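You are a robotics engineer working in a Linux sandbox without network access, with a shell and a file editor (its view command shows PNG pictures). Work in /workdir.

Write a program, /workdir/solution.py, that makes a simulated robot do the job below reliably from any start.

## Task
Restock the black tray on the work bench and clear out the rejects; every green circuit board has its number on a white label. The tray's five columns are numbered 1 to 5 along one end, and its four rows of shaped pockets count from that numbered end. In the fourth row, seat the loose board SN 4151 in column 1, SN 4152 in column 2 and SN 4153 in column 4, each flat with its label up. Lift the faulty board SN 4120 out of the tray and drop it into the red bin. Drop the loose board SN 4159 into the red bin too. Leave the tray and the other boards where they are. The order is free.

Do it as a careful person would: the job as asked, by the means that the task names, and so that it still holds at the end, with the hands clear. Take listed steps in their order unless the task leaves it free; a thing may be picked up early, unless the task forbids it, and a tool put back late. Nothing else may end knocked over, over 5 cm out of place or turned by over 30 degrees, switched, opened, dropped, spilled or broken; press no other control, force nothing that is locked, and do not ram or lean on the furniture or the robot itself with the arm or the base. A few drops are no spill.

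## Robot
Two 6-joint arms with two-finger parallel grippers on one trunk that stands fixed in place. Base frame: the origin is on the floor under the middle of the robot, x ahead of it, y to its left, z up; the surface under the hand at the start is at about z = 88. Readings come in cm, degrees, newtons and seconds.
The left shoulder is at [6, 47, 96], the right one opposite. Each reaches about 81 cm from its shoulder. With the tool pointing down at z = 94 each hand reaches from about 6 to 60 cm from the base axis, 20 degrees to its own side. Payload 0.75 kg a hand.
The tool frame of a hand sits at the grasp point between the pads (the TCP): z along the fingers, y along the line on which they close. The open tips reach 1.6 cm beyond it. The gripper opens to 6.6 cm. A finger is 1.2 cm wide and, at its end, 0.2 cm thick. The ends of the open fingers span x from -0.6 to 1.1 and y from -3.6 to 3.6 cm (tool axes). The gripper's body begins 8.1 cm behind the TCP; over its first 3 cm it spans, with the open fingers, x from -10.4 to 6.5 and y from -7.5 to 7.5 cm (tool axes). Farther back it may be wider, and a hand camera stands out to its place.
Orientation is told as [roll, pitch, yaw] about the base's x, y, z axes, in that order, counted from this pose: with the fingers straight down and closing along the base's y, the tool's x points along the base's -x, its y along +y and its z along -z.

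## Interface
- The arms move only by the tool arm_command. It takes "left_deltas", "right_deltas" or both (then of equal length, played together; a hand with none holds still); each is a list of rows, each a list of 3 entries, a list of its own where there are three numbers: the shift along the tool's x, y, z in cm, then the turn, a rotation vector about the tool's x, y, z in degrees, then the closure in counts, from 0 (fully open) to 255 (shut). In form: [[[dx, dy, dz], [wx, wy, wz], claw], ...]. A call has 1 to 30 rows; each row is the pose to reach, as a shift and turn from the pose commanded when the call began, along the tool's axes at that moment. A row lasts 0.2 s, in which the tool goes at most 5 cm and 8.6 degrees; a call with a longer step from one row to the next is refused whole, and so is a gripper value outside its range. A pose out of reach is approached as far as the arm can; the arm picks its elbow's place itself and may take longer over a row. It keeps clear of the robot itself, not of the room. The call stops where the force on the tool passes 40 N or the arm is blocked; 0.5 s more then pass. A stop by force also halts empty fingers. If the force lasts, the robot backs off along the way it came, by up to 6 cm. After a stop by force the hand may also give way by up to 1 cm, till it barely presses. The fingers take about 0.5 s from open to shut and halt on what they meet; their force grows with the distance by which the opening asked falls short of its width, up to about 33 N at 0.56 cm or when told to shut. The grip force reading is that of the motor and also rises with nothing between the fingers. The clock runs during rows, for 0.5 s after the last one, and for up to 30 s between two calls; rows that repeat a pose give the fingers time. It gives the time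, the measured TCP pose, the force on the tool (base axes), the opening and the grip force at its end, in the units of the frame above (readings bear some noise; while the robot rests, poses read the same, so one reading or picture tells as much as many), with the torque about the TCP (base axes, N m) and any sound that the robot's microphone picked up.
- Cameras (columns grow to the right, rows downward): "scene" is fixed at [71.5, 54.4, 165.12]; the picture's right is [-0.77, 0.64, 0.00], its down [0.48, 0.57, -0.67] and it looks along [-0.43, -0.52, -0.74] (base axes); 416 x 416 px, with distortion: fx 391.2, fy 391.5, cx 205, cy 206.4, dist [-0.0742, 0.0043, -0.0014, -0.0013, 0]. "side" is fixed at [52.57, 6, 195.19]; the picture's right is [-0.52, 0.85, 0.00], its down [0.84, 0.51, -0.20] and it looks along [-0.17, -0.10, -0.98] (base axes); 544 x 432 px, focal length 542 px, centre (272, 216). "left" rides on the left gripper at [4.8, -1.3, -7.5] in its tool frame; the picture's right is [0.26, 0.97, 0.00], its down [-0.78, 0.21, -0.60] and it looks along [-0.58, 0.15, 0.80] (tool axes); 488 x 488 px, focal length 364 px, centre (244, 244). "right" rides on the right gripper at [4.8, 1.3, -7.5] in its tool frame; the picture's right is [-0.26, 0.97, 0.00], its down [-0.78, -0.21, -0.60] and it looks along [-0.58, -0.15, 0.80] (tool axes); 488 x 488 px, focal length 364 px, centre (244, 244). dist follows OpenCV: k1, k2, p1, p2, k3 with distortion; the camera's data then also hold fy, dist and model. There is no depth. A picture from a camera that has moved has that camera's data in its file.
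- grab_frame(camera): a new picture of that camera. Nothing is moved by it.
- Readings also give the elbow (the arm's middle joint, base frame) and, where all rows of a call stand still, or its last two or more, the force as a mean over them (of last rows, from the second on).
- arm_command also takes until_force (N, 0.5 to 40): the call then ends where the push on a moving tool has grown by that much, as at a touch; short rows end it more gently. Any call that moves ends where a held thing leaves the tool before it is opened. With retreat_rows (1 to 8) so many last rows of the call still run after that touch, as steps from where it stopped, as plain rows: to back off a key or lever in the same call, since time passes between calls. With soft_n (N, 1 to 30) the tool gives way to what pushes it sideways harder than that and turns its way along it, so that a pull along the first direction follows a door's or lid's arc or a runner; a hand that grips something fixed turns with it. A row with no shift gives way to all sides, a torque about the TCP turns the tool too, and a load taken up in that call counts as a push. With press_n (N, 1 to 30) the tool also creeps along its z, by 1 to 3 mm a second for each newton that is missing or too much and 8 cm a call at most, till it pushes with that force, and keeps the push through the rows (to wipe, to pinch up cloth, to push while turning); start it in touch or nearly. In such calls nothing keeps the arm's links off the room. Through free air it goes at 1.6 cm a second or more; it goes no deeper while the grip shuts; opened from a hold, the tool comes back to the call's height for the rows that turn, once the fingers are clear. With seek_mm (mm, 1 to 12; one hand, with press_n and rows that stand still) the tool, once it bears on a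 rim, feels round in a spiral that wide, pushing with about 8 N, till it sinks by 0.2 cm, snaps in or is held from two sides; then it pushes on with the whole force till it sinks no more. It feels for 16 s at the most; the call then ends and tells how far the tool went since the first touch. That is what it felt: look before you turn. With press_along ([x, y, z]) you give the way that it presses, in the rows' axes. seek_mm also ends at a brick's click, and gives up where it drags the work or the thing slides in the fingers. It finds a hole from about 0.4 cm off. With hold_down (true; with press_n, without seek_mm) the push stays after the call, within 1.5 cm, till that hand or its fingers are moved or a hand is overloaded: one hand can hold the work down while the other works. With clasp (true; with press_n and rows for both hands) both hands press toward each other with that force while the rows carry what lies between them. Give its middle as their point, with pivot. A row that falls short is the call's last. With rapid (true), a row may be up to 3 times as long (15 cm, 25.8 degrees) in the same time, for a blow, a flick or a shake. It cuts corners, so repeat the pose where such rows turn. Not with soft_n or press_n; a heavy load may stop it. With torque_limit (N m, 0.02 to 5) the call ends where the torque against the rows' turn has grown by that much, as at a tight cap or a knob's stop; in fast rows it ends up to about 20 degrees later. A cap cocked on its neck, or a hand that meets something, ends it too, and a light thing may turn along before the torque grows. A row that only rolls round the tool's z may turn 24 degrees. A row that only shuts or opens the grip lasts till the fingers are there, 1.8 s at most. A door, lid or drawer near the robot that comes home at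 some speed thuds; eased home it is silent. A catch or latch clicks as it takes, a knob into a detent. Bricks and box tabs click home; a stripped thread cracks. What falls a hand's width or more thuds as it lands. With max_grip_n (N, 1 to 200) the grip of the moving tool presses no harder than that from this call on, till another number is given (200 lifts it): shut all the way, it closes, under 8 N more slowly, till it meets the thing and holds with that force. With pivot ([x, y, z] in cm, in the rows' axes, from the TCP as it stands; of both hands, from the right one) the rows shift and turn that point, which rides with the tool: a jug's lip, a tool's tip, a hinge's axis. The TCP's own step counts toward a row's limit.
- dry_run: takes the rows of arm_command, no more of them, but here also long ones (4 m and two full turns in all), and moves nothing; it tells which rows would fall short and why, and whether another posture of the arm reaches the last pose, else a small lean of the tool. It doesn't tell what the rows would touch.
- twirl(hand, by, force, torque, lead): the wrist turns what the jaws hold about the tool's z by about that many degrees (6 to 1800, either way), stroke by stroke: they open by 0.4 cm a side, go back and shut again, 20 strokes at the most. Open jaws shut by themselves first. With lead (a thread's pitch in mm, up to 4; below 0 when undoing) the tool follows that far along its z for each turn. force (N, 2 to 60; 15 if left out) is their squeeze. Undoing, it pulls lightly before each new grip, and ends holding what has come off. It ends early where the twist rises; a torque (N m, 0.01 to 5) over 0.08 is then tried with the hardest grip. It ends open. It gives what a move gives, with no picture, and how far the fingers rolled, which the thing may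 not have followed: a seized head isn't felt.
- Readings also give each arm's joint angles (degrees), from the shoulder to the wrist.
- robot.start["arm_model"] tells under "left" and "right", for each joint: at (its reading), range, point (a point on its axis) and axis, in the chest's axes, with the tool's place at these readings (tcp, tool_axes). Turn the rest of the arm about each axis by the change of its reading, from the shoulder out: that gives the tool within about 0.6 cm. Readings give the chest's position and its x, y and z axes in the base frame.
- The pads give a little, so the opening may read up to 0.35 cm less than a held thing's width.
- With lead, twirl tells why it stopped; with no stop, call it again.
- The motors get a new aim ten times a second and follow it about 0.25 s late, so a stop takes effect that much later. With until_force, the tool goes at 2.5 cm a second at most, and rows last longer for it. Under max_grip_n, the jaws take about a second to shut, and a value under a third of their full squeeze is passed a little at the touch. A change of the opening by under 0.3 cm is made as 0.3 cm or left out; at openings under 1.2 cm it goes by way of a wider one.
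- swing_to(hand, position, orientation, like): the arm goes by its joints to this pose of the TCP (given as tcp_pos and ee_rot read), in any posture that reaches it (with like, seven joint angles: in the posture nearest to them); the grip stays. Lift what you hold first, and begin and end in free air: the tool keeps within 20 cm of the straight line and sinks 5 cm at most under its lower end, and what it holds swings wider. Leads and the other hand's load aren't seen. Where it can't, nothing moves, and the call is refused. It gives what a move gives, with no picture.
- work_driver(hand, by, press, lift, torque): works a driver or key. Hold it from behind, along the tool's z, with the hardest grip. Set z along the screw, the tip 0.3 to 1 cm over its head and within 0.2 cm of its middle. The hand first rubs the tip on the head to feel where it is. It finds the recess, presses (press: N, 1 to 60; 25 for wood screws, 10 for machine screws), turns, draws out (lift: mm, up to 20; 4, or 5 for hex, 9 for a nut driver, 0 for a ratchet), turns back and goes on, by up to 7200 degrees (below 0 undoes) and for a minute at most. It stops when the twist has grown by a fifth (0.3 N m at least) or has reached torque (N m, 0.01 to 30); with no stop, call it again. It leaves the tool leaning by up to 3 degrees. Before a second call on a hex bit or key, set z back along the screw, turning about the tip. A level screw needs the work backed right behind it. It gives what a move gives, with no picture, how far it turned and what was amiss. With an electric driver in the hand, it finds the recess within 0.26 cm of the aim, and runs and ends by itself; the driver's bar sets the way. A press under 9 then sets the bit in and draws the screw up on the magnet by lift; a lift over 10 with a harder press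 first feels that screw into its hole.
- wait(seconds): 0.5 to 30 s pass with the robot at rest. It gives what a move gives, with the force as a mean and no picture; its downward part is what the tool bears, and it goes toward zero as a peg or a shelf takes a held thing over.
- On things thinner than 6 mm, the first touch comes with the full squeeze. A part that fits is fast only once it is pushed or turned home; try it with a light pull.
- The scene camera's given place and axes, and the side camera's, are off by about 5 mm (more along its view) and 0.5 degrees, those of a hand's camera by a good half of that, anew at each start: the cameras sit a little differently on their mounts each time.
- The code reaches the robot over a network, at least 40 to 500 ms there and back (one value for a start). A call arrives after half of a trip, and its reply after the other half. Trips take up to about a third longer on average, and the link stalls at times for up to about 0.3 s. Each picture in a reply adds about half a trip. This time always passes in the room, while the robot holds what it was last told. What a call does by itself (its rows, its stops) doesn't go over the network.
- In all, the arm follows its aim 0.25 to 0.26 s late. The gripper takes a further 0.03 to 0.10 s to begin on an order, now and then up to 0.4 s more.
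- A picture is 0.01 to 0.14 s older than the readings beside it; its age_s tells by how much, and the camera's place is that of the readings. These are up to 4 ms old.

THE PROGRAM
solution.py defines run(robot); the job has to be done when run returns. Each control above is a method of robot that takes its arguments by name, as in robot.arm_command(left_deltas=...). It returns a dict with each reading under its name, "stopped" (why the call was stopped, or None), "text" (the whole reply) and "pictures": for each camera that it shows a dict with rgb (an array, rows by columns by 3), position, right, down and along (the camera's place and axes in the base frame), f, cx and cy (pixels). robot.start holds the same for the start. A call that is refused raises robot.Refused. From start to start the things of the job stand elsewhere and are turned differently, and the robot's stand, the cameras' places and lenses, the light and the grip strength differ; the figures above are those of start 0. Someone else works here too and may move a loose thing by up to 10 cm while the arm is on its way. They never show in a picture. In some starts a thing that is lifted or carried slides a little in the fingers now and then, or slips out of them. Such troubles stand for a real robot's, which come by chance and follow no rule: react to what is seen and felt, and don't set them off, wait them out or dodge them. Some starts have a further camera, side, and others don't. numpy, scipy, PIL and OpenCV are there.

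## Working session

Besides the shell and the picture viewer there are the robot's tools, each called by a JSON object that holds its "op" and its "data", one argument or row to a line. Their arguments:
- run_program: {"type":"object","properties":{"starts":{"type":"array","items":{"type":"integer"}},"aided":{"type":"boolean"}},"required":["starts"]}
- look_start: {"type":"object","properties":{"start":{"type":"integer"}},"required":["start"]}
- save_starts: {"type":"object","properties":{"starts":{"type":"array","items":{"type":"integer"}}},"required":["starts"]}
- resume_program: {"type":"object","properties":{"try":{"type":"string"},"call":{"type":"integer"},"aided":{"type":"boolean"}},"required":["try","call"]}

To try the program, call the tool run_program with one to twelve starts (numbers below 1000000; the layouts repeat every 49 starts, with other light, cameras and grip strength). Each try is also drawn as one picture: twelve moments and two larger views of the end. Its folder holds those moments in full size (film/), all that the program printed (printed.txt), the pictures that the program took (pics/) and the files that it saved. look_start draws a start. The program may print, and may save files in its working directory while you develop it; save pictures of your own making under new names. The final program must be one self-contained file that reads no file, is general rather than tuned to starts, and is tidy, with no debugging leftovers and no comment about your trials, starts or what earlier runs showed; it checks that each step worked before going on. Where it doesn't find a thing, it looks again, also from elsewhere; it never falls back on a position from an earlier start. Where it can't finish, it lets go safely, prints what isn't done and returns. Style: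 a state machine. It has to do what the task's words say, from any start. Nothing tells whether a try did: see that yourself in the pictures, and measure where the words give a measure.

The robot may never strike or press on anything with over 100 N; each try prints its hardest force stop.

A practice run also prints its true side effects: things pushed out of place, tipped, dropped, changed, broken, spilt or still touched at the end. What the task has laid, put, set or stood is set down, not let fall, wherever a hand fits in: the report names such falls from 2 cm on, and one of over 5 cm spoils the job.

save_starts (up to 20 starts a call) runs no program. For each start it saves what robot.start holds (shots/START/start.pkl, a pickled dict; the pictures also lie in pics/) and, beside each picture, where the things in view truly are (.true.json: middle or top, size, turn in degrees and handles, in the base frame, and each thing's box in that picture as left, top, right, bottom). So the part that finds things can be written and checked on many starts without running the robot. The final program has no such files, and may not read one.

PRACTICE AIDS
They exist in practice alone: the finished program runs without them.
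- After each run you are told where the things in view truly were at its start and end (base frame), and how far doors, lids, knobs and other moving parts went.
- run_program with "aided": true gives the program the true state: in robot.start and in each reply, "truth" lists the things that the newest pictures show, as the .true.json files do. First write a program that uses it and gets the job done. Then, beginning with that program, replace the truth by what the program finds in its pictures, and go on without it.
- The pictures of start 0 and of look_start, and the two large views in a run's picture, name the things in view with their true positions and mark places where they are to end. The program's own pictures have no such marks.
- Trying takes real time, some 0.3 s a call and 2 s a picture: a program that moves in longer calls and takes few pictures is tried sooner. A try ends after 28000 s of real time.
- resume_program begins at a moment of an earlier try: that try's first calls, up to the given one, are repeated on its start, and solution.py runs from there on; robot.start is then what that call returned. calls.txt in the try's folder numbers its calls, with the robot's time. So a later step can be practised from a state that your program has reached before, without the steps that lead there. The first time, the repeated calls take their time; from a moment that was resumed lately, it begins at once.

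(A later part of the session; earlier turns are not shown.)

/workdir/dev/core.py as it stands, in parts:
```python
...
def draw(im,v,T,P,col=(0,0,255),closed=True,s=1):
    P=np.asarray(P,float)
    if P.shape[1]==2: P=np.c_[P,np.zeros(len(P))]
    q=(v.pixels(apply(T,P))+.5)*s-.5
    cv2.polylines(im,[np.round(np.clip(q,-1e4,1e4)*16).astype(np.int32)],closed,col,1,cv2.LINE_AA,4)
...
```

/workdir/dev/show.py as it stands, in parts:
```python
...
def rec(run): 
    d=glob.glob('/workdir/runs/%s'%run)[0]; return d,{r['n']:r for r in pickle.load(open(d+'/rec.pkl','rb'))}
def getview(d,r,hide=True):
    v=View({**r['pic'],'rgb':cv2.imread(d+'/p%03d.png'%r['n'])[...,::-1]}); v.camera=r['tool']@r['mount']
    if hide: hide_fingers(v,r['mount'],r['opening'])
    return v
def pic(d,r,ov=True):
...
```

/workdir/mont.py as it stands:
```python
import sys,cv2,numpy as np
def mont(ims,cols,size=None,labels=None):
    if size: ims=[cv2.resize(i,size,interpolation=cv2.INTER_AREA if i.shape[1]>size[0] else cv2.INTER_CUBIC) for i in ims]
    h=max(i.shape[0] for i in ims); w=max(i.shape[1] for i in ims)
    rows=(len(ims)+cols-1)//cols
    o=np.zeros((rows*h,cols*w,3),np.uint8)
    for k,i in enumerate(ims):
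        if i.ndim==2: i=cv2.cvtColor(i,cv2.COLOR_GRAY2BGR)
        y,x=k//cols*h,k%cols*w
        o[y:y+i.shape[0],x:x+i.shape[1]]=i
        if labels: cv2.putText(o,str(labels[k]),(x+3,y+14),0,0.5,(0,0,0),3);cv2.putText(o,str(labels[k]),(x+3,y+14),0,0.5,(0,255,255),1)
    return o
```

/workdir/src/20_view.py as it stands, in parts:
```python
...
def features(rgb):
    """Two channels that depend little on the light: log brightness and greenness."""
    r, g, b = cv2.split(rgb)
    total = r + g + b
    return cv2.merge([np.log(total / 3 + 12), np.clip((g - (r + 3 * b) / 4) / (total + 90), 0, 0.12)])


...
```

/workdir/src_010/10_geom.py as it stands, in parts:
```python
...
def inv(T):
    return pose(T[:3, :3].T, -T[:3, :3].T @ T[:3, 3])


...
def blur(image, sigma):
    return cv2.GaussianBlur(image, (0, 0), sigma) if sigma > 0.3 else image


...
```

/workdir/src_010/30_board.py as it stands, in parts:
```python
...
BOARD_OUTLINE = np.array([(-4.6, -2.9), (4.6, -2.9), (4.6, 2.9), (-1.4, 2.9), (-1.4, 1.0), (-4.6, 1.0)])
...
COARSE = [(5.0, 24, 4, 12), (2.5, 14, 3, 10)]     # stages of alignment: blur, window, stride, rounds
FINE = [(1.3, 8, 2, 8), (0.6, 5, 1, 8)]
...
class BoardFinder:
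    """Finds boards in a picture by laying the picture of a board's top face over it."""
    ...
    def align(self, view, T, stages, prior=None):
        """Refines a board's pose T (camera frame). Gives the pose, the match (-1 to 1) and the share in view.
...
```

```bash
cd /workdir && sed -n 270,510p src/70_job.py; cat build.py; cat dev/debug.py dev/drop.py
```

```text
        order.done = scene.in_bin(board) if order.destination == BIN else scene.seated(board, order.destination)
        return self.choose if order.done else self.prepare

    # -- states: picking

    def prepare(self):
        """Looks at the board's destination while the hand is still empty, and chooses the arm and the grip."""
        scene, order, arms = self.scene, self.order, self.arms
        order.tries += 1
        if order.destination == BIN:
            seen_with_board = scene.tray_fix
            if scene.bin is None or not self.measure_bin(self.nearest_arm(scene.bin[:3, 3])):
                raise Setback('the bin is not in sight')
            scene.tray_fix = seen_with_board
            arms = sorted(arms, key=lambda arm: arm is not self.arm)
            grips = (plan_grip(scene, [arm], self.board.pose, None, order.failures) for arm in arms)
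            self.grip = next((grip for grip in grips if grip and place_in_bin(scene, grip.arm, inv(grip.tool)) is not None), None)
        else:
            self.grip = plan_grip(scene, arms, self.board.pose, self.seat_of(order), order.failures)
        if self.grip is None:
            order.tries += 2
            raise Setback('no grip suits both the board and its destination')
        if order.destination != BIN:
            self.view_pocket(self.grip.arm, self.grip.tool)
            view = self.look_from(self.arm, self.seat_of(order) @ self.grip.tool)
            self.preview = scene.tray_fix
            if scene.pocket_of(self.board) != order.destination and level_distance(self.board.place, self.seat_of(order)[:3, 3]) > 9:
                if view.green_area(self.seat_of(order), 4.2, 2.5) > 5:
                    scene.scan(self.arm, view)
                    raise Setback('the pocket is not empty')
        return self.approach

    def view_pocket(self, arm, hold):
        """Measures the tray from above the order's pocket; `hold` is the tool's pose in the board's frame."""
        for height, offset in ((13, 0), (17, 25), (21, -25)):
            target = self.seat_of(self.order)
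            view = self.look_at(arm, target[:3, 3], CRUISE + height, yaw_of(target @ hold) + 180 + offset)
            if not self.scene.tray_seen:
                self.scene.search_tray(arm, view, self.scene.search(view))
            if self.scene.tray_seen:
                return
        raise Setback('the pocket is not in sight')

    def approach(self):
        """Brings the fingers over the connector."""
        board, planned = self.board, self.board.pose
        arm = self.use(self.grip.arm)
        arm.set_opening(FULL_OPENING)
        view = self.look_from(arm, backed(planned, 2.8) @ self.grip.tool)
        if not self.scene.watch(arm, view, board) or np.any(np.greater(gap(planned, board.pose), (1.2, 9))):
            raise Setback('the board is no longer where it was')
        if self.scene.tray_seen:
            self.grip = shape_grip(self.scene, arm, self.grip.way, board.pose, self.seat_of(self.order)) or self.grip
        arm.set_opening(self.grip.opening)
        return self.take

    def take(self):
        """Lowers the fingers round the connector, checking by eye at each stage, and closes them."""
        scene, arm, board, order, grip = self.scene, self.arm, self.board, self.order, self.grip
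        planned = board.pose
        order.failures.append(grip.way)
        for distance, tolerance in ((2.8, 0.5), (1.1, 0.16), (0, 0.2)):
            for attempt in range(5):
                arm.settle(backed(board.pose, distance) @ grip.tool, TIP, tolerance / 2)
                if not scene.watch(arm, scene.look(arm), board) or np.any(np.greater(gap(planned, board.pose), (1.2, 10))):
                    if distance > 1:
                        order.failures.pop()
                    raise Setback('the board has moved')
                error = arm.miss(arm.within_reach(backed(board.pose, distance) @ grip.tool, FULL_REACH), TIP)[0]
                if arm.touching and (distance or np.linalg.norm(error) > 0.35):
                    raise Setback('a finger has met something')
                if arm.touching or np.linalg.norm(error) < tolerance * (1 + 0.25 * attempt):
                    break
            else:
                raise Setback('the fingers do not get to the connector')
        if board.number != order.number:
            raise Setback('the label reads differently from close by')
        if order.home is None:
            order.home = board.pose
        arm.set_opening(0)
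        if abs(arm.opening - grip.way.width) > 0.5:
            raise Setback(f'the fingers closed to {arm.opening} cm')
        order.failures.pop()
        scene.boards.remove(board)
        arm.load, self.mishaps = inv(arm.tool) @ board.pose, 0
        return self.lift

    def lift(self):
        arm = self.arm
        arm.move(raised(arm.tool, 2), 0.3)
        self.scene.look(arm)
        return self.carry_to_bin if self.order.destination == BIN else self.carry_to_pocket

    # -- states: seating

    def carry_to_pocket(self):
        scene, arm = self.scene, self.arm
        if self.mishaps:
            self.view_pocket(arm, inv(arm.load))
        else:
            scene.tray_fix = self.preview
        self.use(arm).travel(self.seat_of(self.order) @ inv(arm.load))
        scene.look(arm)
        return self.line_up

    def load_errors(self, target):
        """How far the held board's corners are from those of a board at this pose, along its axes."""
        return apply(inv(target) @ self.arm.tool @ self.arm.load, BOARD_CORNERS) - BOARD_CORNERS

    def aim(self, height):
        """The pose for the held board at this height over its seat; it leaves the outer finger a little more room."""
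        return self.seat_of(self.order) @ flat(0.08, 0, height, 0)

    def line_up(self):
        """Brings the board level and in line with the pocket's rim, just above it."""
        arm = self.arm
        for height, sideways, upright, tolerance in ((3.2, 0.5, 0.6, 0.3), (1.75, 0.1, 0.35, 0.08)):
            for attempt in range(6):
                arm.settle(self.aim(height) @ inv(arm.load), arm.load[:3, 3], tolerance)
                self.scene.look(arm)
                errors = np.abs(self.load_errors(self.aim(height)))
                if errors[:, :2].max() < sideways + 0.02 * attempt and errors[:, 2].max() < upright + 0.05 * attempt:
                    break
            else:
                raise Setback('the board does not line up with the pocket')
        return self.insert

    def insert(self):
        """Lowers the board into the pocket, as far as the fingers have room."""
        scene, arm, opening = self.scene, self.arm, self.grip.way.width + 2 * RELEASE_GAP
        for lowest in np.arange(0, 0.95, 0.1):
            if np.all(room(scene, arm, self.aim(lowest) @ inv(arm.load), opening) > ROOM_NEEDED - (0, 0, 1, 1)):
                break
        else:
            self.mishaps = MAX_MISHAPS
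            raise Setback('the board is held in a way that does not suit the pocket')
        errors, R = self.load_errors(self.aim(0)), (self.aim(0) @ inv(arm.load))[:3, :3]
        for height in (max(0.55, lowest), lowest, lowest):
            if errors[:, 2].min() > height + 0.25:
                arm.settle(pose(R, self.aim(height)[:3, 3] - R @ arm.load[:3, 3]), arm.load[:3, 3], 0.2)
                scene.look(arm)
                errors = self.load_errors(self.aim(0))
                if np.abs(errors[:, :2]).max() > 0.5 or np.ptp(errors[:, 2]) > 0.8:
                    raise Setback('the board has met the rim of the pocket')
        if errors[:, 2].min() > lowest + 0.45:
            raise Setback('the board does not go into the pocket')
        return self.release

    def let_go(self, gap_each_side):
        """Opens the fingers a little and lifts them clear."""
        arm = self.arm
        self.board.fix = Fix(arm, arm.joints, inv(arm.mount) @ arm.load)
        self.scene.boards.append(self.board)
        arm.load = None
        arm.set_opening(self.grip.way.width + 2 * gap_each_side)
        arm.move(raised(arm.tool, 2), 0.3)
        arm.rise()

    def release(self):
        scene, arm = self.scene, self.arm
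        self.let_go(RELEASE_GAP)
        if not scene.watch(arm, scene.look(arm), self.board) or not scene.seated(self.board, self.order.destination):
            raise Setback('the board is not seen to be seated')
        self.order.done = True
        return self.choose

    # -- states: discarding

    def place_in_bin(self):
        goal = place_in_bin(self.scene, self.arm, self.arm.load)
        if goal is None:
            raise Setback('the bin is out of reach')
        return goal

    def carry_to_bin(self):
        scene, arm = self.scene, self.arm
        if not bin_is_at(self.look_from(arm, self.place_in_bin()), scene.bin):
            if not self.measure_bin(arm, yaw_of(arm.tool) + 180):
                raise Setback('the bin is not in sight')
            arm.travel(self.place_in_bin())
        return self.drop

    def drop(self):
        scene, arm = self.scene, self.arm
        arm.settle(self.place_in_bin(), TIP, 0.5)
        self.let_go(0.5)
        scene.boards.remove(self.board)
        if scene.look(arm).green_area(raised(scene.bin, 1), *BIN_INNER) < 8:
            self.lose(scene.bin[:3, 3])
            raise Setback('the board is not seen in the bin')
        self.order.done = True
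        return self.choose

    # -- states: trouble and the end

    def recover(self):
        arm = self.arm
        if arm is None:
            return self.make_room if self.setbacks < 3 else None
        if arm.load is not None and arm.opening < EMPTY:
            self.lose(apply(arm.tool, arm.load[:3, 3]))
        if arm.load is not None:
            self.mishaps += 1
            return self.lift if self.mishaps < MAX_MISHAPS and self.setbacks < MAX_SETBACKS else self.put_back
        if arm.claw == 255:
            arm.set_opening(max(arm.opening + 0.6, 2.2))
        arm.move(arm.within_reach(raised(arm.tool, 3)), 0.5)
        arm.rise()
        if self.setbacks >= MAX_SETBACKS:
            return self.finish
        return self.choose if self.calibrated else self.locate_tray

    def put_back(self):
        """Sets the board down where it first lay; if that fails too, lets it go from as low as the hand gets."""
        arm, home = self.arm, self.order.home
        if self.mishaps <= MAX_MISHAPS + 1:
            self.use(arm).travel(home @ inv(arm.load))
            arm.settle(raised(home, 1.8) @ inv(arm.load), arm.load[:3, 3], 0.2)
            arm.move(raised(arm.tool, -1.6), 0.3)
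        self.let_go(RELEASE_GAP)
        return self.choose if self.setbacks < MAX_SETBACKS else self.finish

    def review(self):
        """Looks once more at each seated board."""
        for order in self.orders:
            if order.done and order.destination != BIN and not order.reviewed and order.tries < MAX_TRIES:
                order.done, order.reviewed, self.board = False, True, order.board
                return self.inspect
        return self.finish

    def finish(self):
        if self.arm:
            self.park(self.arm)
        return None


def run(robot):
    Job(robot).run()
import glob,sys,textwrap
parts=[open(f).read().strip('\n') for f in sorted(glob.glob('/workdir/src/*.py'))]
face=open('/workdir/dev/face.txt').read().replace('\n','')
data="# ---------------------------------------------------------------- data\n\n# The top face of a board, as a JPEG picture on FACE_GRID.\nBOARD_FACE = (\n"+'\n'.join("    '%s'"%l for l in textwrap.wrap(face,116))+")\n"
s='\n\n\n'.join(parts)+'\n\n\n'+data
if 'dev' in sys.argv: s+=open('/workdir/dev/debug.py').read()
for a in sys.argv[1:]:
    if a.endswith('.py'): s+=open('/workdir/dev/'+a).read()
    if '=' in a: s+='\n'+a+'\n'
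open('/workdir/solution.py','w').write(s)
compile(s,'solution.py','exec'); print(len(s.splitlines()),'lines')

# ================= development only =================
import pickle, time, sys, traceback
np.set_printoptions(precision=2, suppress=True, linewidth=220)
_LOG = open('log.txt', 'w'); _REC = []; _ST = {'truth': None, 'state': '', 't': 0, 'n': 0, 'calls': 0}
def log(*a):
    print('%4d %6.1f' % (_ST['calls'], _ST['t']), *a, file=_LOG, flush=True)
class _Spy:
    def __init__(s, r): s.r = r; s.start = r.start; s.Refused = r.Refused
    def __getattr__(s, name):
        def call(**kw):
            rep = getattr(s.r, name)(**kw)
            _ST['calls'] += 1
            _ST['t'] = rep.get('time_s', _ST['t'])
            if name == 'grab_frame':
                _ST['truth'] = rep.get('truth'); _ST['pic'] = rep['pictures'][kw['camera']]
            if rep.get('stopped'): log('STOPPED', rep['stopped'])
            _ST['rep'] = rep
            return rep
        return call
def _rel(I):
    w = min(WAYS, key=lambda w: gap(pose(downward(0, w.yaw)), I)[1]); return '%d%s' % (w.yaw, turn_vector(downward(0, w.yaw).T @ I[:3, :3]).round(1))
def _fmt(T): return '%s rpy%s' % (T[:3, 3], Rotation.from_matrix(T[:3, :3]).as_euler('xyz', degrees=True).round(1))
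_look = Scene.look
def _look2(self, arm):
    err = None; view = None; before = self.tray if self.tray_fix else None; load0 = arm.load
    try:
        view = _look(self, arm)
    except Setback as e:
        err = e
    _ST['n'] += 1
    cv2.imwrite('p%03d.png' % _ST['n'], _ST['pic']['rgb'][..., ::-1])
    _REC.append(dict(n=_ST['n'], state=_ST['state'], arm=arm.name, joints=arm.joints, offsets=arm.offsets, tool=arm.tool, mount=arm.mount, opening=arm.opening, load=arm.load, load0=load0,
                     tray0=before, tray=self.tray if self.tray_fix else None, tray_seen=self.tray_seen, bin=self.bin, bench=self.bench, boards=[(b.pose, b.number) for b in self.boards],
                     pic={k: v for k, v in _ST['pic'].items() if k != 'rgb'}, truth=_ST['truth'], calls=_ST['calls']))
    s = '  p%d %s tcp%s op%.2f' % (_ST['n'], arm.name[0], arm.tool[:3, 3], arm.opening)
    if self.tray_seen and before is not None:
        pt = apply(inv(before), arm.tool[:3, 3]) * (1, 1, 0); d = inv(before) @ self.tray
        L = spread(-pt, 1, 0) ; M = np.c_[np.eye(3), -np.cross(np.eye(3), pt)]
        s += ' tray d%s %.2f sd%s' % (apply(d, pt) - pt, gap(before, self.tray)[1], np.sqrt(np.diag(M @ self.tray_fix.covariance @ M.T)))
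    if arm.load is not None and not err:
        I = inv(arm.load); s += ' tip@board%s r%s' % (apply(I, TIP) - GRIP_POINT, _rel(I))
    log(s, err or '')
    if err: raise err
    return view
Scene.look = _look2
_watch = Scene.watch
def _watch2(self, arm, view, board):
    b = board.pose; ok = _watch(self, arm, view, board); I = inv(board.pose) @ arm.tool
    log('    watch', ok, board.number, _fmt(board.pose), 'd%.2f' % gap(b, board.pose)[0], 'tip', apply(I, TIP) - GRIP_POINT, _rel(I))
    return ok
Scene.watch = _watch2
_scan = Scene.scan
def _scan2(self, arm, view):
    _scan(self, arm, view)
    log('    scan', [(tuple(b.pose[:3, 3].round(1).tolist()), round(yaw_of(b.pose)), b.number) for b in self.boards if not self.pocket_of(b)], [self.pocket_of(b) for b in self.boards if self.pocket_of(b)])
Scene.scan = _scan2
_spot = Scene.spot_bin
def _spot2(self, view):
    r = _spot(self, view)
    if self.bin is not None: log('    bin', r, self.bin_sure, self.bin[:2, 3], round(yaw_of(self.bin)))
    return r
Scene.spot_bin = _spot2
_cal = Scene.calibrate
def _cal2(self):
    r = _cal(self)
    if r is not None and len(self.tray_fixes) in (5, 10): log('    cal', self.arms[0].offsets, self.arms[1].offsets, '%.2f' % self.bench, 'rms %.2f' % np.sqrt(np.mean(r[16:] ** 2)), _fmt(self.tray), [a.mount[:3, 3] - MOUNTS[a.name][:3, 3] for a in self.arms])
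Scene.calibrate = _cal2
_le = Job.load_errors
def _le2(self, target):
    e = _le(self, target)
    log('    errors h%.2f' % (inv(self.seat_of(self.order)) @ target)[2, 3], 'mean', e[[0, 1, 2]].mean(0), 'max', np.abs(e).max(0), 'zmin %.2f' % e[:, 2].min())
    return e
Job.load_errors = _le2
_plan = plan_grip
def plan_grip(scene, arms, board, target, *a):
    g = _plan(scene, arms, board, target, *a)
    log('    grip', g and (g.arm.name, g.way.yaw, round(g.cost, 1), round(g.opening, 2), apply(g.tool, TIP) - GRIP_POINT, _rel(g.tool), room(scene, g.arm, board @ g.tool, g.opening)))
    return g
_ap = Job.approach
def approach(self):
    r = _ap(self); g = self.grip
    log('    regrip', round(g.cost, 1), round(g.opening, 2), apply(g.tool, TIP) - GRIP_POINT, _rel(g.tool), room(self.scene, g.arm, self.board.pose @ g.tool, g.opening), 'in pocket', (inv(self.scene.tray @ seat(4, 5)) @ self.board.pose)[:3, 3])
    return r
Job.approach = approach
_fm = fit_mount
def fit_mount(views, mount):
    m = _fm(views, mount); log('    mount', len(views), m if m is None else (m[:3, 3] - mount[:3, 3], turn_vector(inv(mount) @ m))); return m
_ga = View.green_area
def _ga2(self, *a):
    r = _ga(self, *a); log('    green %.1f' % r); return r
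View.green_area = _ga2
_bia = bin_is_at
def bin_is_at(view, T):
    e = BinEvidence([view], T[2, 3], T[:2, 3]); r = _bia(view, T); log('    bin_is_at', r, e.red_area, e.mismatch((*T[:2, 3], yaw_of(T)))); return r
_play = Arm.play
def _play2(self, path):
    q0, s0 = self.joints, self.slack
    _play(self, path)
    if VERBOSE: log('      play n%d' % len(path), path[-1] - q0, 'err', self.joints - path[-1], 's0', s0, 'xyz', self.tool[:3, 3] - self.tool_at(path[-1])[:3, 3])
Arm.play = _play2
VERBOSE = True
def _wrap_state(name):
    f = getattr(Job, name)
    def g(self):
        _ST['state'] = name; log(name.upper(), self.order.number if self.order else '')
        try:
            return f(self)
        except Setback as e:
            log('SETBACK', name, e); raise
    g.__name__ = name
    setattr(Job, name, g)
for _n in 'make_room check_cameras locate_tray calibrate seek search inspect peer line_up prepare approach take lift carry_to_pocket insert release carry_to_bin drop recover put_back review finish turn_over lay_aside'.split():
    if hasattr(Job, _n): _wrap_state(_n)
def run(robot):
    t = time.time()
    try:
        Job(_Spy(robot)).run()
    except Exception:
        log(traceback.format_exc()); print(traceback.format_exc()[-600:])
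    finally:
        pickle.dump(_REC, open('rec.pkl', 'wb'))
        print('pics', _ST['n'], 'calls', _ST['calls'], 'sim %.0f' % _ST['t'], 'real %.0f' % (time.time() - t))

# ================= emulated drops (development only) =================
_DROP = {'rng': None, 'count': {}, 'job': None}
_cmd = Arm.command
def _cmd2(self, rows):
    job = _DROP['job']
    if self.load is not None and _ST['state'] in ('carry_to_pocket', 'carry_to_bin') and _DROP['count'].get(job.order.number, 0) < DROPS:
        origin = self.chain(self.joints + self.slack)[0]
        for k in range(1, len(rows) - 2):
            speed = np.linalg.norm((origin[:3, :3] @ np.subtract(rows[k][0], rows[k - 1][0]))[:2])
            if _DROP['rng'].random() < HAZARD * (0.15 + min(speed, 1)):
                _DROP['count'][job.order.number] = _DROP['count'].get(job.order.number, 0) + 1
                claw = round(255 * (1 - (self.opening + 0.5) / FULL_OPENING))
                self.read(self.robot.arm_command(**{self.name + '_deltas': rows[:k] + [[r[0], r[1], claw] for r in rows[k:k + 3]]}))
                self.read(self.robot.arm_command(**{self.name + '_deltas': [[[0, 0, 0], [0, 0, 0], 255]] * 4}))
                self.slack = np.zeros(6)
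                log('DROPPED', job.order.number, apply(self.tool, self.load[:3, 3]))
                raise Setback('(drop)')
    _cmd(self, rows)
Arm.command = _cmd2
_init = Job.__init__
def _init2(self, robot):
    _init(self, robot); _DROP['job'] = self
    _DROP['rng'] = np.random.default_rng(int(abs(sum(robot.start['left_tcp_pos']) * 1000)) + SALT)
Job.__init__ = _init2
MAX_SETBACKS = 40
```

```bash
cd /workdir && cat dev/t29.py dev/t30.py dev/core.py dev/show.py dev/ed.py; ls runs | tail -30
```

```text
from show import *
cases=[(2,(33.8,-29.8,88.5)),(15,(41.2,23.5,88.5)),(23,(49,27.8,88.5)),(27,(43.4,-34,88.5)),(33,(33.1,11.7,88.5)),(33,(44.9,20.8,88.5)),(12,(43.4,-37.9,88.5)),(2,(44.3,26.8,89.2)),(36,(40.4,31.3,89.9)),(9,(39.9,20.5,89.1)),(36,(35,26.2,90.9)),(14,(40.2,18.7,90.9))]
def best(s,p,k=1):
    d,R=rec('012_start%d'%s); out=[]
    for n,r in R.items():
        for t in r['truth'] or []:
            if t['name']=='circuit board' and np.linalg.norm(np.subtract(t['centre'],p))<0.35:
                C=r['tool']@r['mount']; q=apply(inv(C),p)
                px=q[:2]/q[2]*364+244
                if q[2]>0 and 70<px[0]<420 and 60<px[1]<330: out.append((q[2]+abs(px[0]-244)/25,n,t))
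    return d,R,sorted(out,key=lambda o:o[0])[:k]
if __name__=='__main__':
    ims=[];labs=[]
    for s,p in cases:
        d,R,o=best(s,p)
        if not o: print('none',s,p); continue
        _,n,t=o[0]; print(s,n,t); ims.append(cv2.resize(pic(d,R[n],False),(400,400),interpolation=cv2.INTER_AREA)); labs.append('%d p%d %s'%(s,n,R[n]['state']))
    cv2.imwrite('v/a.png',mont(ims,4,labels=labs))
from show import *
ims=[]
for s,n in ((15,137),(23,146),(33,167),(33,37),(12,148),(9,135),(36,132),(2,125)):
    d,R=rec('012_start%d'%s); v=getview(d,R[n])
    r,g,b=cv2.split(blur(v.rgb,1.5)); y=(np.minimum(r,g)-b)/(r+g+b+90)
    im=cv2.applyColorMap(np.clip(y/0.16*255,0,255).astype(np.uint8),cv2.COLORMAP_JET)
    ims.append(cv2.resize(im,(366,366)))
cv2.imwrite('v/a.png',mont(ims,4))
import sys,os,glob,pickle,time,json
sys.path.insert(0,'/workdir')
import base64,math,cv2,numpy as np
from scipy.spatial.transform import Rotation
from collections import namedtuple
from mont import mont
np.set_printoptions(precision=2,suppress=True,linewidth=200)
BOARD_FACE=open('/workdir/dev/face.txt').read()
for f in sorted(glob.glob('/workdir/src/[1-4]*.py')): exec(compile(open(f).read(),f,'exec'))
def load(run,pat='*'):
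    return [pickle.load(open(f,'rb')) for f in sorted(glob.glob('/workdir/runs/%s*/s[0-9][0-9][0-9]_%s.pkl'%(run,pat)))]
def bgr(s): return cv2.cvtColor(s['pic']['rgb'],cv2.COLOR_RGB2BGR)
def draw(im,v,T,P,col=(0,0,255),closed=True,s=1):
    P=np.asarray(P,float)
    if P.shape[1]==2: P=np.c_[P,np.zeros(len(P))]
    q=(v.pixels(apply(T,P))+.5)*s-.5
    cv2.polylines(im,[np.round(np.clip(q,-1e4,1e4)*16).astype(np.int32)],closed,col,1,cv2.LINE_AA,4)
MOUNT={'left':pose(turn([-31.164,-23.989,72.442]),[4.82,-1.29,-7.45]),'right':pose(turn([-25.691,-33.379,100.8]),[4.82,1.29,-7.45])}
def hview(s,h=None):
    h=h or s['cam']; v=View(s['pic'] if 'pic' in s else s['pictures'][h]); hide_fingers(v,MOUNT[h],s[h+'_opening']); return v
def overlay(v,boards=(),tray=None):
    im=v.rgb[...,::-1].astype(np.uint8).copy()
    cv2.drawContours(im,cv2.findContours(v.clear,cv2.RETR_LIST,cv2.CHAIN_APPROX_SIMPLE)[0],-1,(255,128,0),1)
    for s in boards:
        draw(im,v,s.pose,BOARD_OUTLINE); cv2.putText(im,'%.2f'%s.match,tuple(int(a) for a in v.pixels(s.pose[:3,3])-(25,0)),0,.45,(255,0,255),2)
    if tray is not None:
        P=apply(tray,pocket_edges(POCKETS)[0])
        for p in v.pixels(P[P[:,2]>2]):
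            if v.inside(p): im[int(round(p[1])),int(round(p[0]))]=(0,255,255)
        for a,b in (TRAY_OUTER,TRAY_INNER):
            for u0,u1 in (((-a,-b),(-a,b)),((-a,b),(a,b)),((a,b),(a,-b)),((a,-b),(-a,-b))):
                L=np.c_[np.linspace(u0,u1,40),np.full(40,TRAY_RIM)]; L=L[apply(tray,L)[:,2]>3]
                if len(L)>1: draw(im,v,tray,L,(0,255,0),False)
    return im
import sys
sys.path.insert(0,'/workdir/dev')
from core import *
def rec(run): 
    d=glob.glob('/workdir/runs/%s'%run)[0]; return d,{r['n']:r for r in pickle.load(open(d+'/rec.pkl','rb'))}
def getview(d,r,hide=True):
    v=View({**r['pic'],'rgb':cv2.imread(d+'/p%03d.png'%r['n'])[...,::-1]}); v.camera=r['tool']@r['mount']
    if hide: hide_fingers(v,r['mount'],r['opening'])
    return v
def pic(d,r,ov=True):
    v=getview(d,r)
    if not ov: return v.rgb[...,::-1].astype(np.uint8).copy()
    C=inv(v.camera)
    im=overlay(v,tray=None if r['tray'] is None else C@r['tray'])
    if r['load'] is not None: draw(im,v,inv(r['mount'])@r['load'],BOARD_OUTLINE)
    if r['bin'] is not None:
        x,y=BIN_OUTER; P=[(-x,-y,6),(-x,y,6),(x,y,6),(x,-y,6)]
        if apply(C@r['bin'],P)[:,2].min()>1: draw(im,v,C@r['bin'],P,(255,255,0))
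    return im
if __name__=='__main__':
    d,R=rec(sys.argv[1]); ns=[int(a) for a in sys.argv[2:] if a.isdigit()]
    cv2.imwrite('/workdir/v/a.png',mont([pic(d,R[n],'raw' not in sys.argv) for n in ns],3 if len(ns)!=4 else 2,labels=['%d %s'%(n,R[n]['state']) for n in ns]))
def sub(f,a,b,n=1):
    f='/workdir/'+f; s=open(f).read(); assert s.count(a)>=1,(f,a); assert n==0 or s.count(a)==n,(f,a,s.count(a)); open(f,'w').write(s.replace(a,b))
def between(f,a,b,new):
    f='/workdir/'+f; s=open(f).read(); i=s.index(a); j=s.index(b,i) if b else len(s); open(f,'w').write(s[:i]+new+s[j:])
010_start21
010_start22
010_start4
010_start5
010_start8
010_start9
011_start24
011_start25
011_start26
011_start27
011_start28
011_start29
011_start30
011_start33
011_start34
011_start35
011_start37
011_start39
012_start0
012_start12
012_start14
012_start15
012_start2
012_start23
012_start27
012_start31
012_start33
012_start36
012_start6
012_start9
```

```bash
cd /workdir && cp -r src src_012 && python3 dev/t29.py
```

```text
2 90 {'name': 'circuit board', 'centre': [33.8, -29.8, 88.5], 'size': [5.8, 9.2, 1.4], 'yaw': 141.0, 'tilt': 176, 'foot_top_z': [87.5, 89.5]}
15 137 {'name': 'circuit board', 'centre': [41.2, 23.5, 88.5], 'size': [5.8, 9.2, 1.4], 'yaw': -23.0, 'tilt': 176, 'foot_top_z': [87.5, 89.5]}
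23 146 {'name': 'circuit board', 'centre': [49.0, 27.8, 88.5], 'size': [5.8, 9.2, 1.4], 'yaw': -22.0, 'tilt': 176, 'foot_top_z': [87.5, 89.5]}
27 85 {'name': 'circuit board', 'centre': [43.4, -34.0, 88.5], 'size': [5.8, 9.2, 1.4], 'yaw': -91.0, 'tilt': 176, 'foot_top_z': [87.5, 89.5]}
33 167 {'name': 'circuit board', 'centre': [33.1, 11.7, 88.5], 'size': [5.8, 9.2, 1.4], 'yaw': -87.0, 'tilt': 176, 'foot_top_z': [87.5, 89.5]}
33 37 {'name': 'circuit board', 'centre': [45.0, 20.6, 88.5], 'size': [5.8, 9.2, 1.4], 'yaw': 76.0, 'tilt': 176, 'foot_top_z': [87.5, 89.5]}
12 148 {'name': 'circuit board', 'centre': [43.4, -37.9, 88.5], 'size': [5.8, 9.2, 1.4], 'yaw': -39.0, 'tilt': 176, 'foot_top_z': [87.5, 89.5]}
2 125 {'name': 'circuit board', 'centre': [44.3, 26.8, 89.2], 'size': [5.8, 9.2, 1.4], 'yaw': 127.0, 'tilt': 172, 'foot_top_z': [87.8, 90.5]}
36 30 {'name': 'circuit board', 'centre': [40.5, 31.1, 89.9], 'size': [5.8, 9.2, 1.4], 'yaw': -176.0, 'tilt': 15, 'foot_top_z': [88.1, 91.7]}
9 135 {'name': 'circuit board', 'centre': [39.9, 20.5, 89.1], 'size': [5.8, 9.2, 1.4], 'yaw': -9.0, 'tilt': 180, 'foot_top_z': [88.4, 89.8]}
36 132 {'name': 'circuit board', 'centre': [35.0, 26.2, 90.9], 'size': [5.8, 9.2, 1.4], 'yaw': -95.0, 'tilt': 132, 'foot_top_z': [87.8, 93.9]}
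14 183 {'name': 'circuit board', 'centre': [40.2, 18.7, 90.9], 'size': [5.8, 9.2, 1.4], 'yaw': 90.0, 'tilt': 66, 'foot_top_z': [88.0, 93.9]}
```

View /workdir/v/a.png

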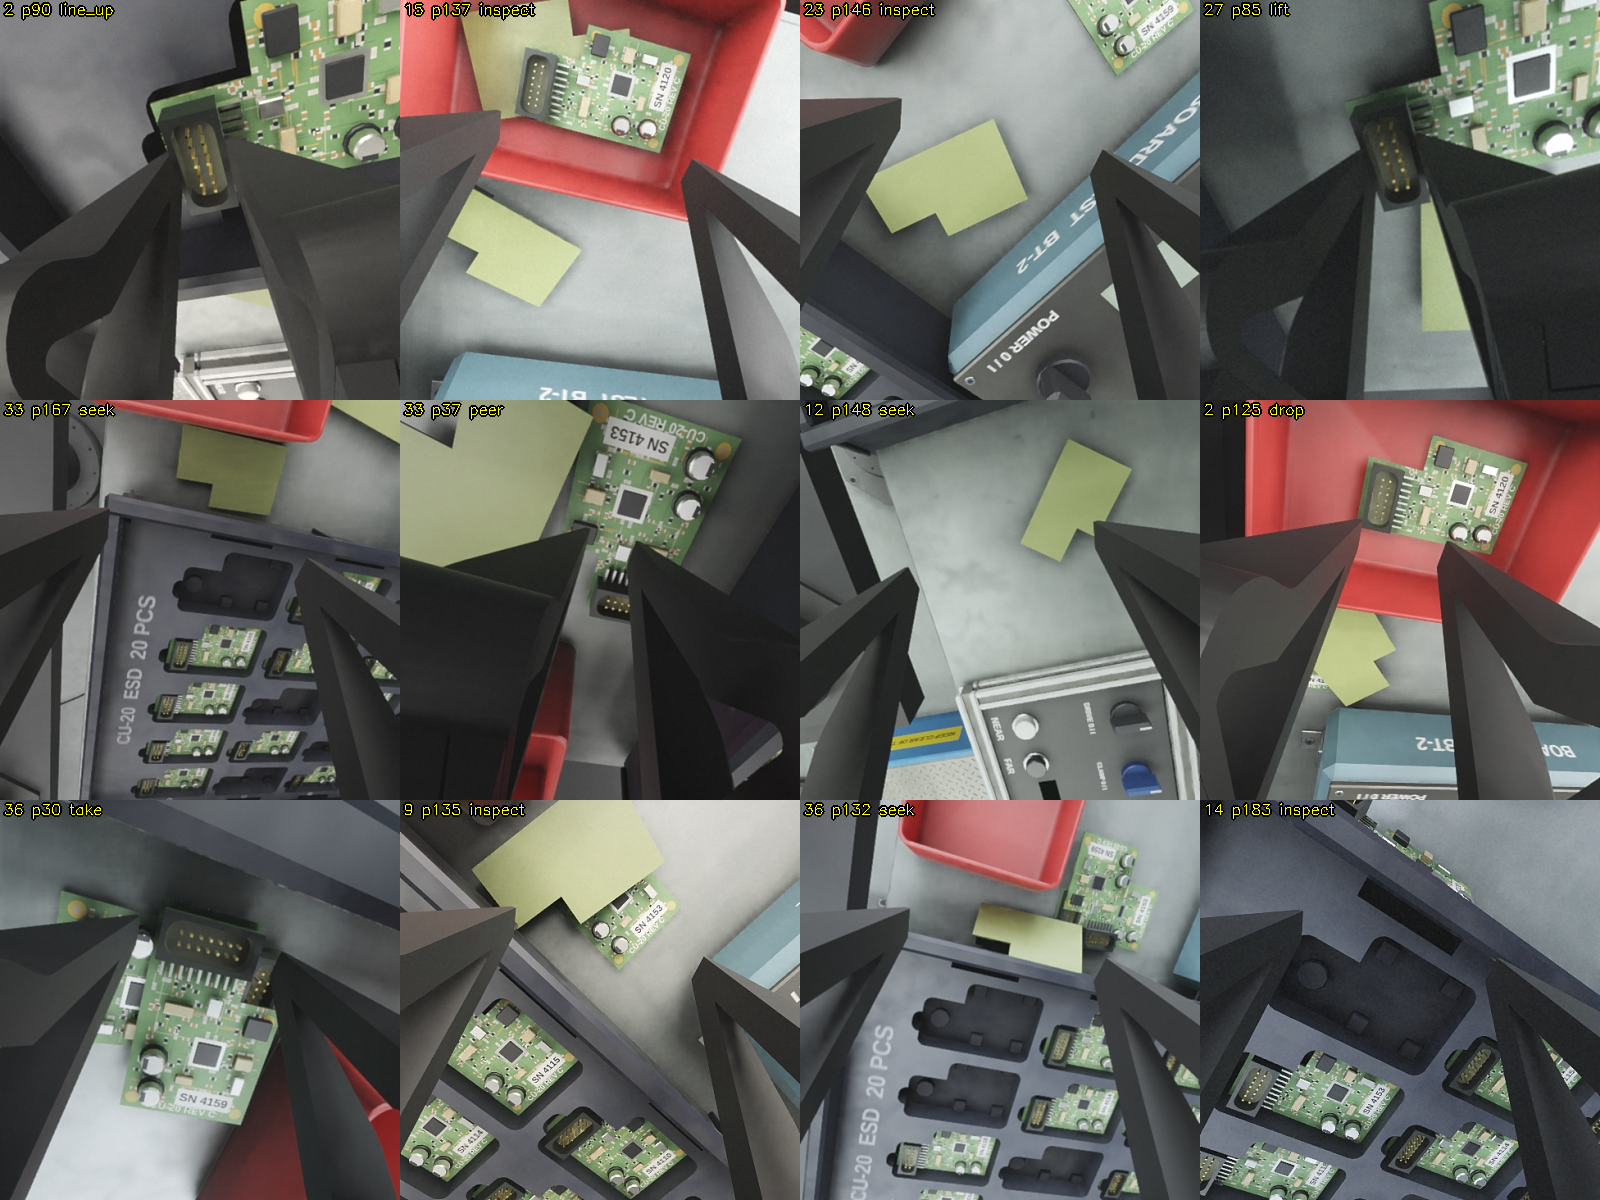

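```bash
cd /workdir && cat > dev/t31.py <<'E'
from show import *
ims=[]
for s,n in ((15,137),(23,146),(33,167),(33,37),(12,148),(9,135),(36,132),(2,125)):
    d,R=rec('012_start%d'%s); v=getview(d,R[n])
    r,g,b=cv2.split(blur(v.rgb,1)); y=(np.minimum(r,g)-b)/(r+g+b+90)
    L=blur(v.features[...,0],1)
    rough=cv2.morphologyEx(L,cv2.MORPH_GRADIENT,np.ones((5,5),np.uint8))
    m=((y>0.022)&(y<0.15)&(g>r-3)&(rough<0.12)).astype(np.uint8)
    m2=cv2.dilate(cv2.morphologyEx(m,cv2.MORPH_OPEN,np.ones((9,9),np.uint8)),np.ones((7,7),np.uint8))
    im=v.rgb[...,::-1].astype(np.uint8).copy()
    im[m>0]=(255,0,0); im[(m2>0)]=im[m2>0]//2+np.uint8([0,0,127])
    ims.append(cv2.resize(im,(366,366)))
cv2.imwrite('v/a.png',mont(ims,4))
E
python3 dev/t31.py; grep -n "no longer" -B12 runs/012_start36/log.txt | grep -v play | sed -n 1,60p
```

```text
133-  95  238.8   p31 l tcp[44.55 31.52 99.35] op6.56 
134-  95  238.8     watch True 4159 [40.89 31.32 89.25] rpy[14.8 -4.6 93.2] d0.32 tip [4.12 0.46 8.6 ] -90[4.2 5.  2. ]
135-  95  238.8 PREPARE 4159
137-  97  243.2   p32 l tcp[ 34.49  38.07 111.66] op6.56 
138-  97  243.2     bin True True [30.53 38.28] 89
139-  97  243.2     grip ('left', 180, np.float64(22.8), np.float64(4.82), array([ 0.  , -0.01, -0.  ]), '180[ -0.4 -13.2  -0.1]', array([ 0.95,  1.46,  7.27, 10.88]))
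140-  97  243.2 APPROACH 4159
143- 100  253.2   p33 l tcp[ 43.16  27.54 100.09] op6.56 tray d[-0.01  0.1  -0.05] 0.30 sd[0.04 0.05 0.06] 
144- 100  253.2     watch False 4159 [40.89 31.32 89.25] rpy[14.8 -4.6 93.2] d0.00 tip [0.39 1.76 9.12] 180[ -0.4 -13.1   0. ]
145: 100  253.2 SETBACK approach the board is no longer where it was
--
151- 104  264.6   p34 l tcp[44.34 31.71 99.38] op6.56 
152- 104  264.6     watch True 4159 [40.92 31.28 89.27] rpy[14.6 -4.4 93.1] d0.05 tip [4.32 0.64 8.54] -90[4.4 5.3 1. ]
153- 104  264.6 PREPARE 4159
155- 106  269.0   p35 l tcp[ 34.34  38.18 111.96] op6.56 
156- 106  269.0     bin True True [30.73 38.21] 89
157- 106  269.0     grip ('left', 180, np.float64(23.0), np.float64(4.83), array([ 0.  , -0.  ,  0.01]), '180[ -0.3 -14.2  -0. ]', array([ 0.94,  1.45,  7.17, 11.08]))
158- 106  269.0 APPROACH 4159
161- 109  278.8   p36 l tcp[43.34 27.63 99.95] op6.56 tray d[0.01 0.01 0.02] 0.03 sd[0.03 0.04 0.04] 
162- 109  278.8     watch False 4159 [40.92 31.28 89.27] rpy[14.6 -4.4 93.1] d0.00 tip [0.43 1.51 9.  ] 180[ -0.3 -14.1  -0. ]
163: 109  278.8 SETBACK approach the board is no longer where it was
--
169- 113  290.2   p37 l tcp[44.37 31.75 99.36] op6.56 
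170- 113  290.2     watch True 4159 [40.9  31.32 89.26] rpy[14.7 -4.5 93.2] d0.05 tip [4.34 0.61 8.54] -90[4.2 5.3 1. ]
171- 113  290.2 PREPARE 4159
173- 115  294.5   p38 l tcp[ 34.64  37.91 111.88] op6.56 
174- 115  294.5     bin True True [30.58 38.21] 89
175- 115  294.5     grip ('left', 180, np.float64(23.0), np.float64(4.8), array([-0.  ,  0.  ,  0.01]), '180[ -0.6 -14.2  -0.1]', array([ 0.94,  1.41,  7.18, 11.15]))
176- 115  294.5 APPROACH 4159
179- 118  304.2   p39 l tcp[43.29 27.66 99.91] op6.56 tray d[-0.02 -0.   -0.02] 0.05 sd[0.02 0.03 0.03] 
180- 118  304.2     watch False 4159 [40.9  31.32 89.26] rpy[14.7 -4.5 93.2] d0.00 tip [0.44 1.56 8.97] 180[ -0.6 -14.   -0.4]
181: 118  304.2 SETBACK approach the board is no longer where it was
--
187- 122  315.8   p40 l tcp[44.46 31.74 99.27] op6.56 
188- 122  315.8     watch True 4159 [40.91 31.3  89.27] rpy[14.6 -4.5 93.1] d0.03 tip [4.34 0.49 8.47] -90[4.3 5.2 1. ]
189- 122  315.8 PREPARE 4159
191- 124  320.1   p41 l tcp[ 34.71  37.99 111.89] op6.56 
192- 124  320.1     bin True True [30.6 38.3] 88
193- 124  320.1     grip ('left', 180, np.float64(23.0), np.float64(4.82), array([ 0.  , -0.01,  0.01]), '180[ -0.5 -14.4  -0.1]', array([ 0.95,  1.44,  7.15, 11.14]))
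194- 124  320.1 APPROACH 4159
197- 127  329.9   p42 l tcp[ 43.32  27.65 100.14] op6.56 tray d[ 0.02 -0.    0.01] 0.02 sd[0.02 0.03 0.03] 
198- 127  329.9     watch False 4159 [40.91 31.3  89.27] rpy[14.6 -4.5 93.1] d0.00 tip [0.46 1.58 9.19] 180[ -0.5 -14.3  -0. ]
199: 127  329.9 SETBACK approach the board is no longer where it was
--
205- 131  341.3   p43 l tcp[44.44 31.63 99.42] op6.56 
206- 131  341.3     watch True 4159 [40.9  31.29 89.26] rpy[14.7 -4.5 93.1] d0.01 tip [4.24 0.57 8.62] -90[4.4 5.  1. ]
207- 131  341.3 PREPARE 4159
209- 133  345.7   p44 l tcp[ 34.66  37.79 111.82] op6.56 
210- 133  345.7     bin True True [30.57 38.23] 89
211- 133  345.7     grip ('left', 180, np.float64(23.0), np.float64(4.81), array([ 0.  , -0.02,  0.01]), '180[ -0.5 -14.3  -0.1]', array([ 0.94,  1.42,  7.15, 11.09]))
212- 133  345.7 APPROACH 4159
215- 136  355.4   p45 l tcp[ 43.39  27.56 100.15] op6.56 tray d[ 0.   -0.    0.01] 0.05 sd[0.02 0.03 0.03] 
216- 136  355.4     watch False 4159 [40.9  31.29 89.26] rpy[14.7 -4.5 93.1] d0.00 tip [0.36 1.52 9.23] 180[ -0.8 -14.6  -0.1]
217: 136  355.4 SETBACK approach the board is no longer where it was
--
223- 140  366.8   p46 l tcp[44.3  31.7  99.29] op6.56 
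224- 140  366.8     watch True 4159 [40.86 31.3  89.26] rpy[14.8 -4.5 93.2] d0.04 tip [4.3  0.65 8.47] -90[4.5 5.2 1.3]
225- 140  366.8 PREPARE 4159
227- 142  371.1   p47 l tcp[ 34.53  37.99 111.77] op6.56 
228- 142  371.1     bin True True [30.57 38.17] 89
```

View /workdir/v/a.png

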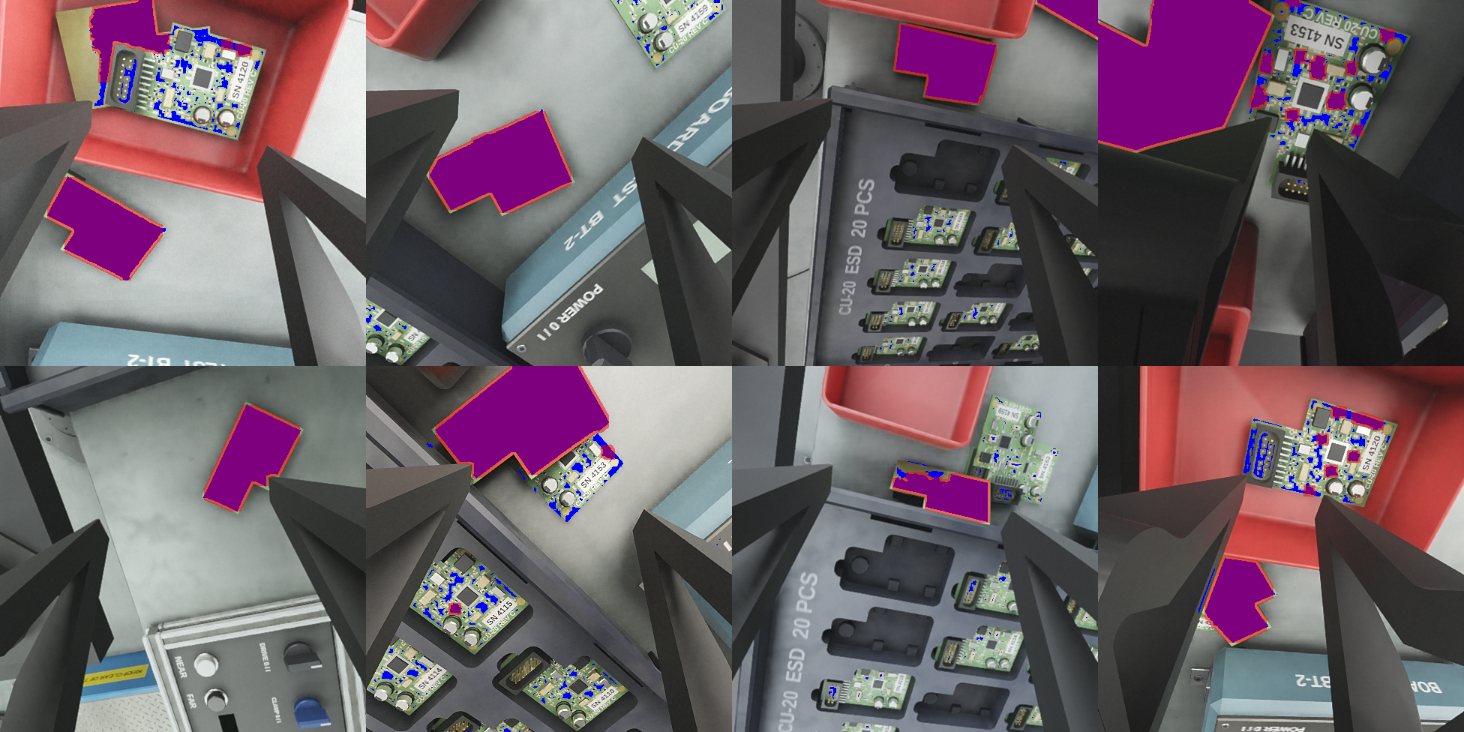

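```bash
cd /workdir && cat > dev/t32.py <<'E'
from show import *
d,R=rec('012_start36'); r=R[33]; v=getview(d,r); F=BoardFinder()
B=[b for b,n in r['boards'] if n==4159][0]; T=inv(v.camera)@B
print(F.align(v,T,FINE)[1:],F.align(v,T,COARSE)[1:], inv(T)[:3,3])
im=pic(d,r); draw(im,v,T,BOARD_OUTLINE)
cv2.imwrite('v/a.png',mont([im,pic(d,R[31])],2))
E
python3 dev/t32.py
```

```text
(0.5915193557739258, 0.31212876029890785) (0.5613059997558594, 0.30896723510251006) [ 3.25  2.35 17.39]
```

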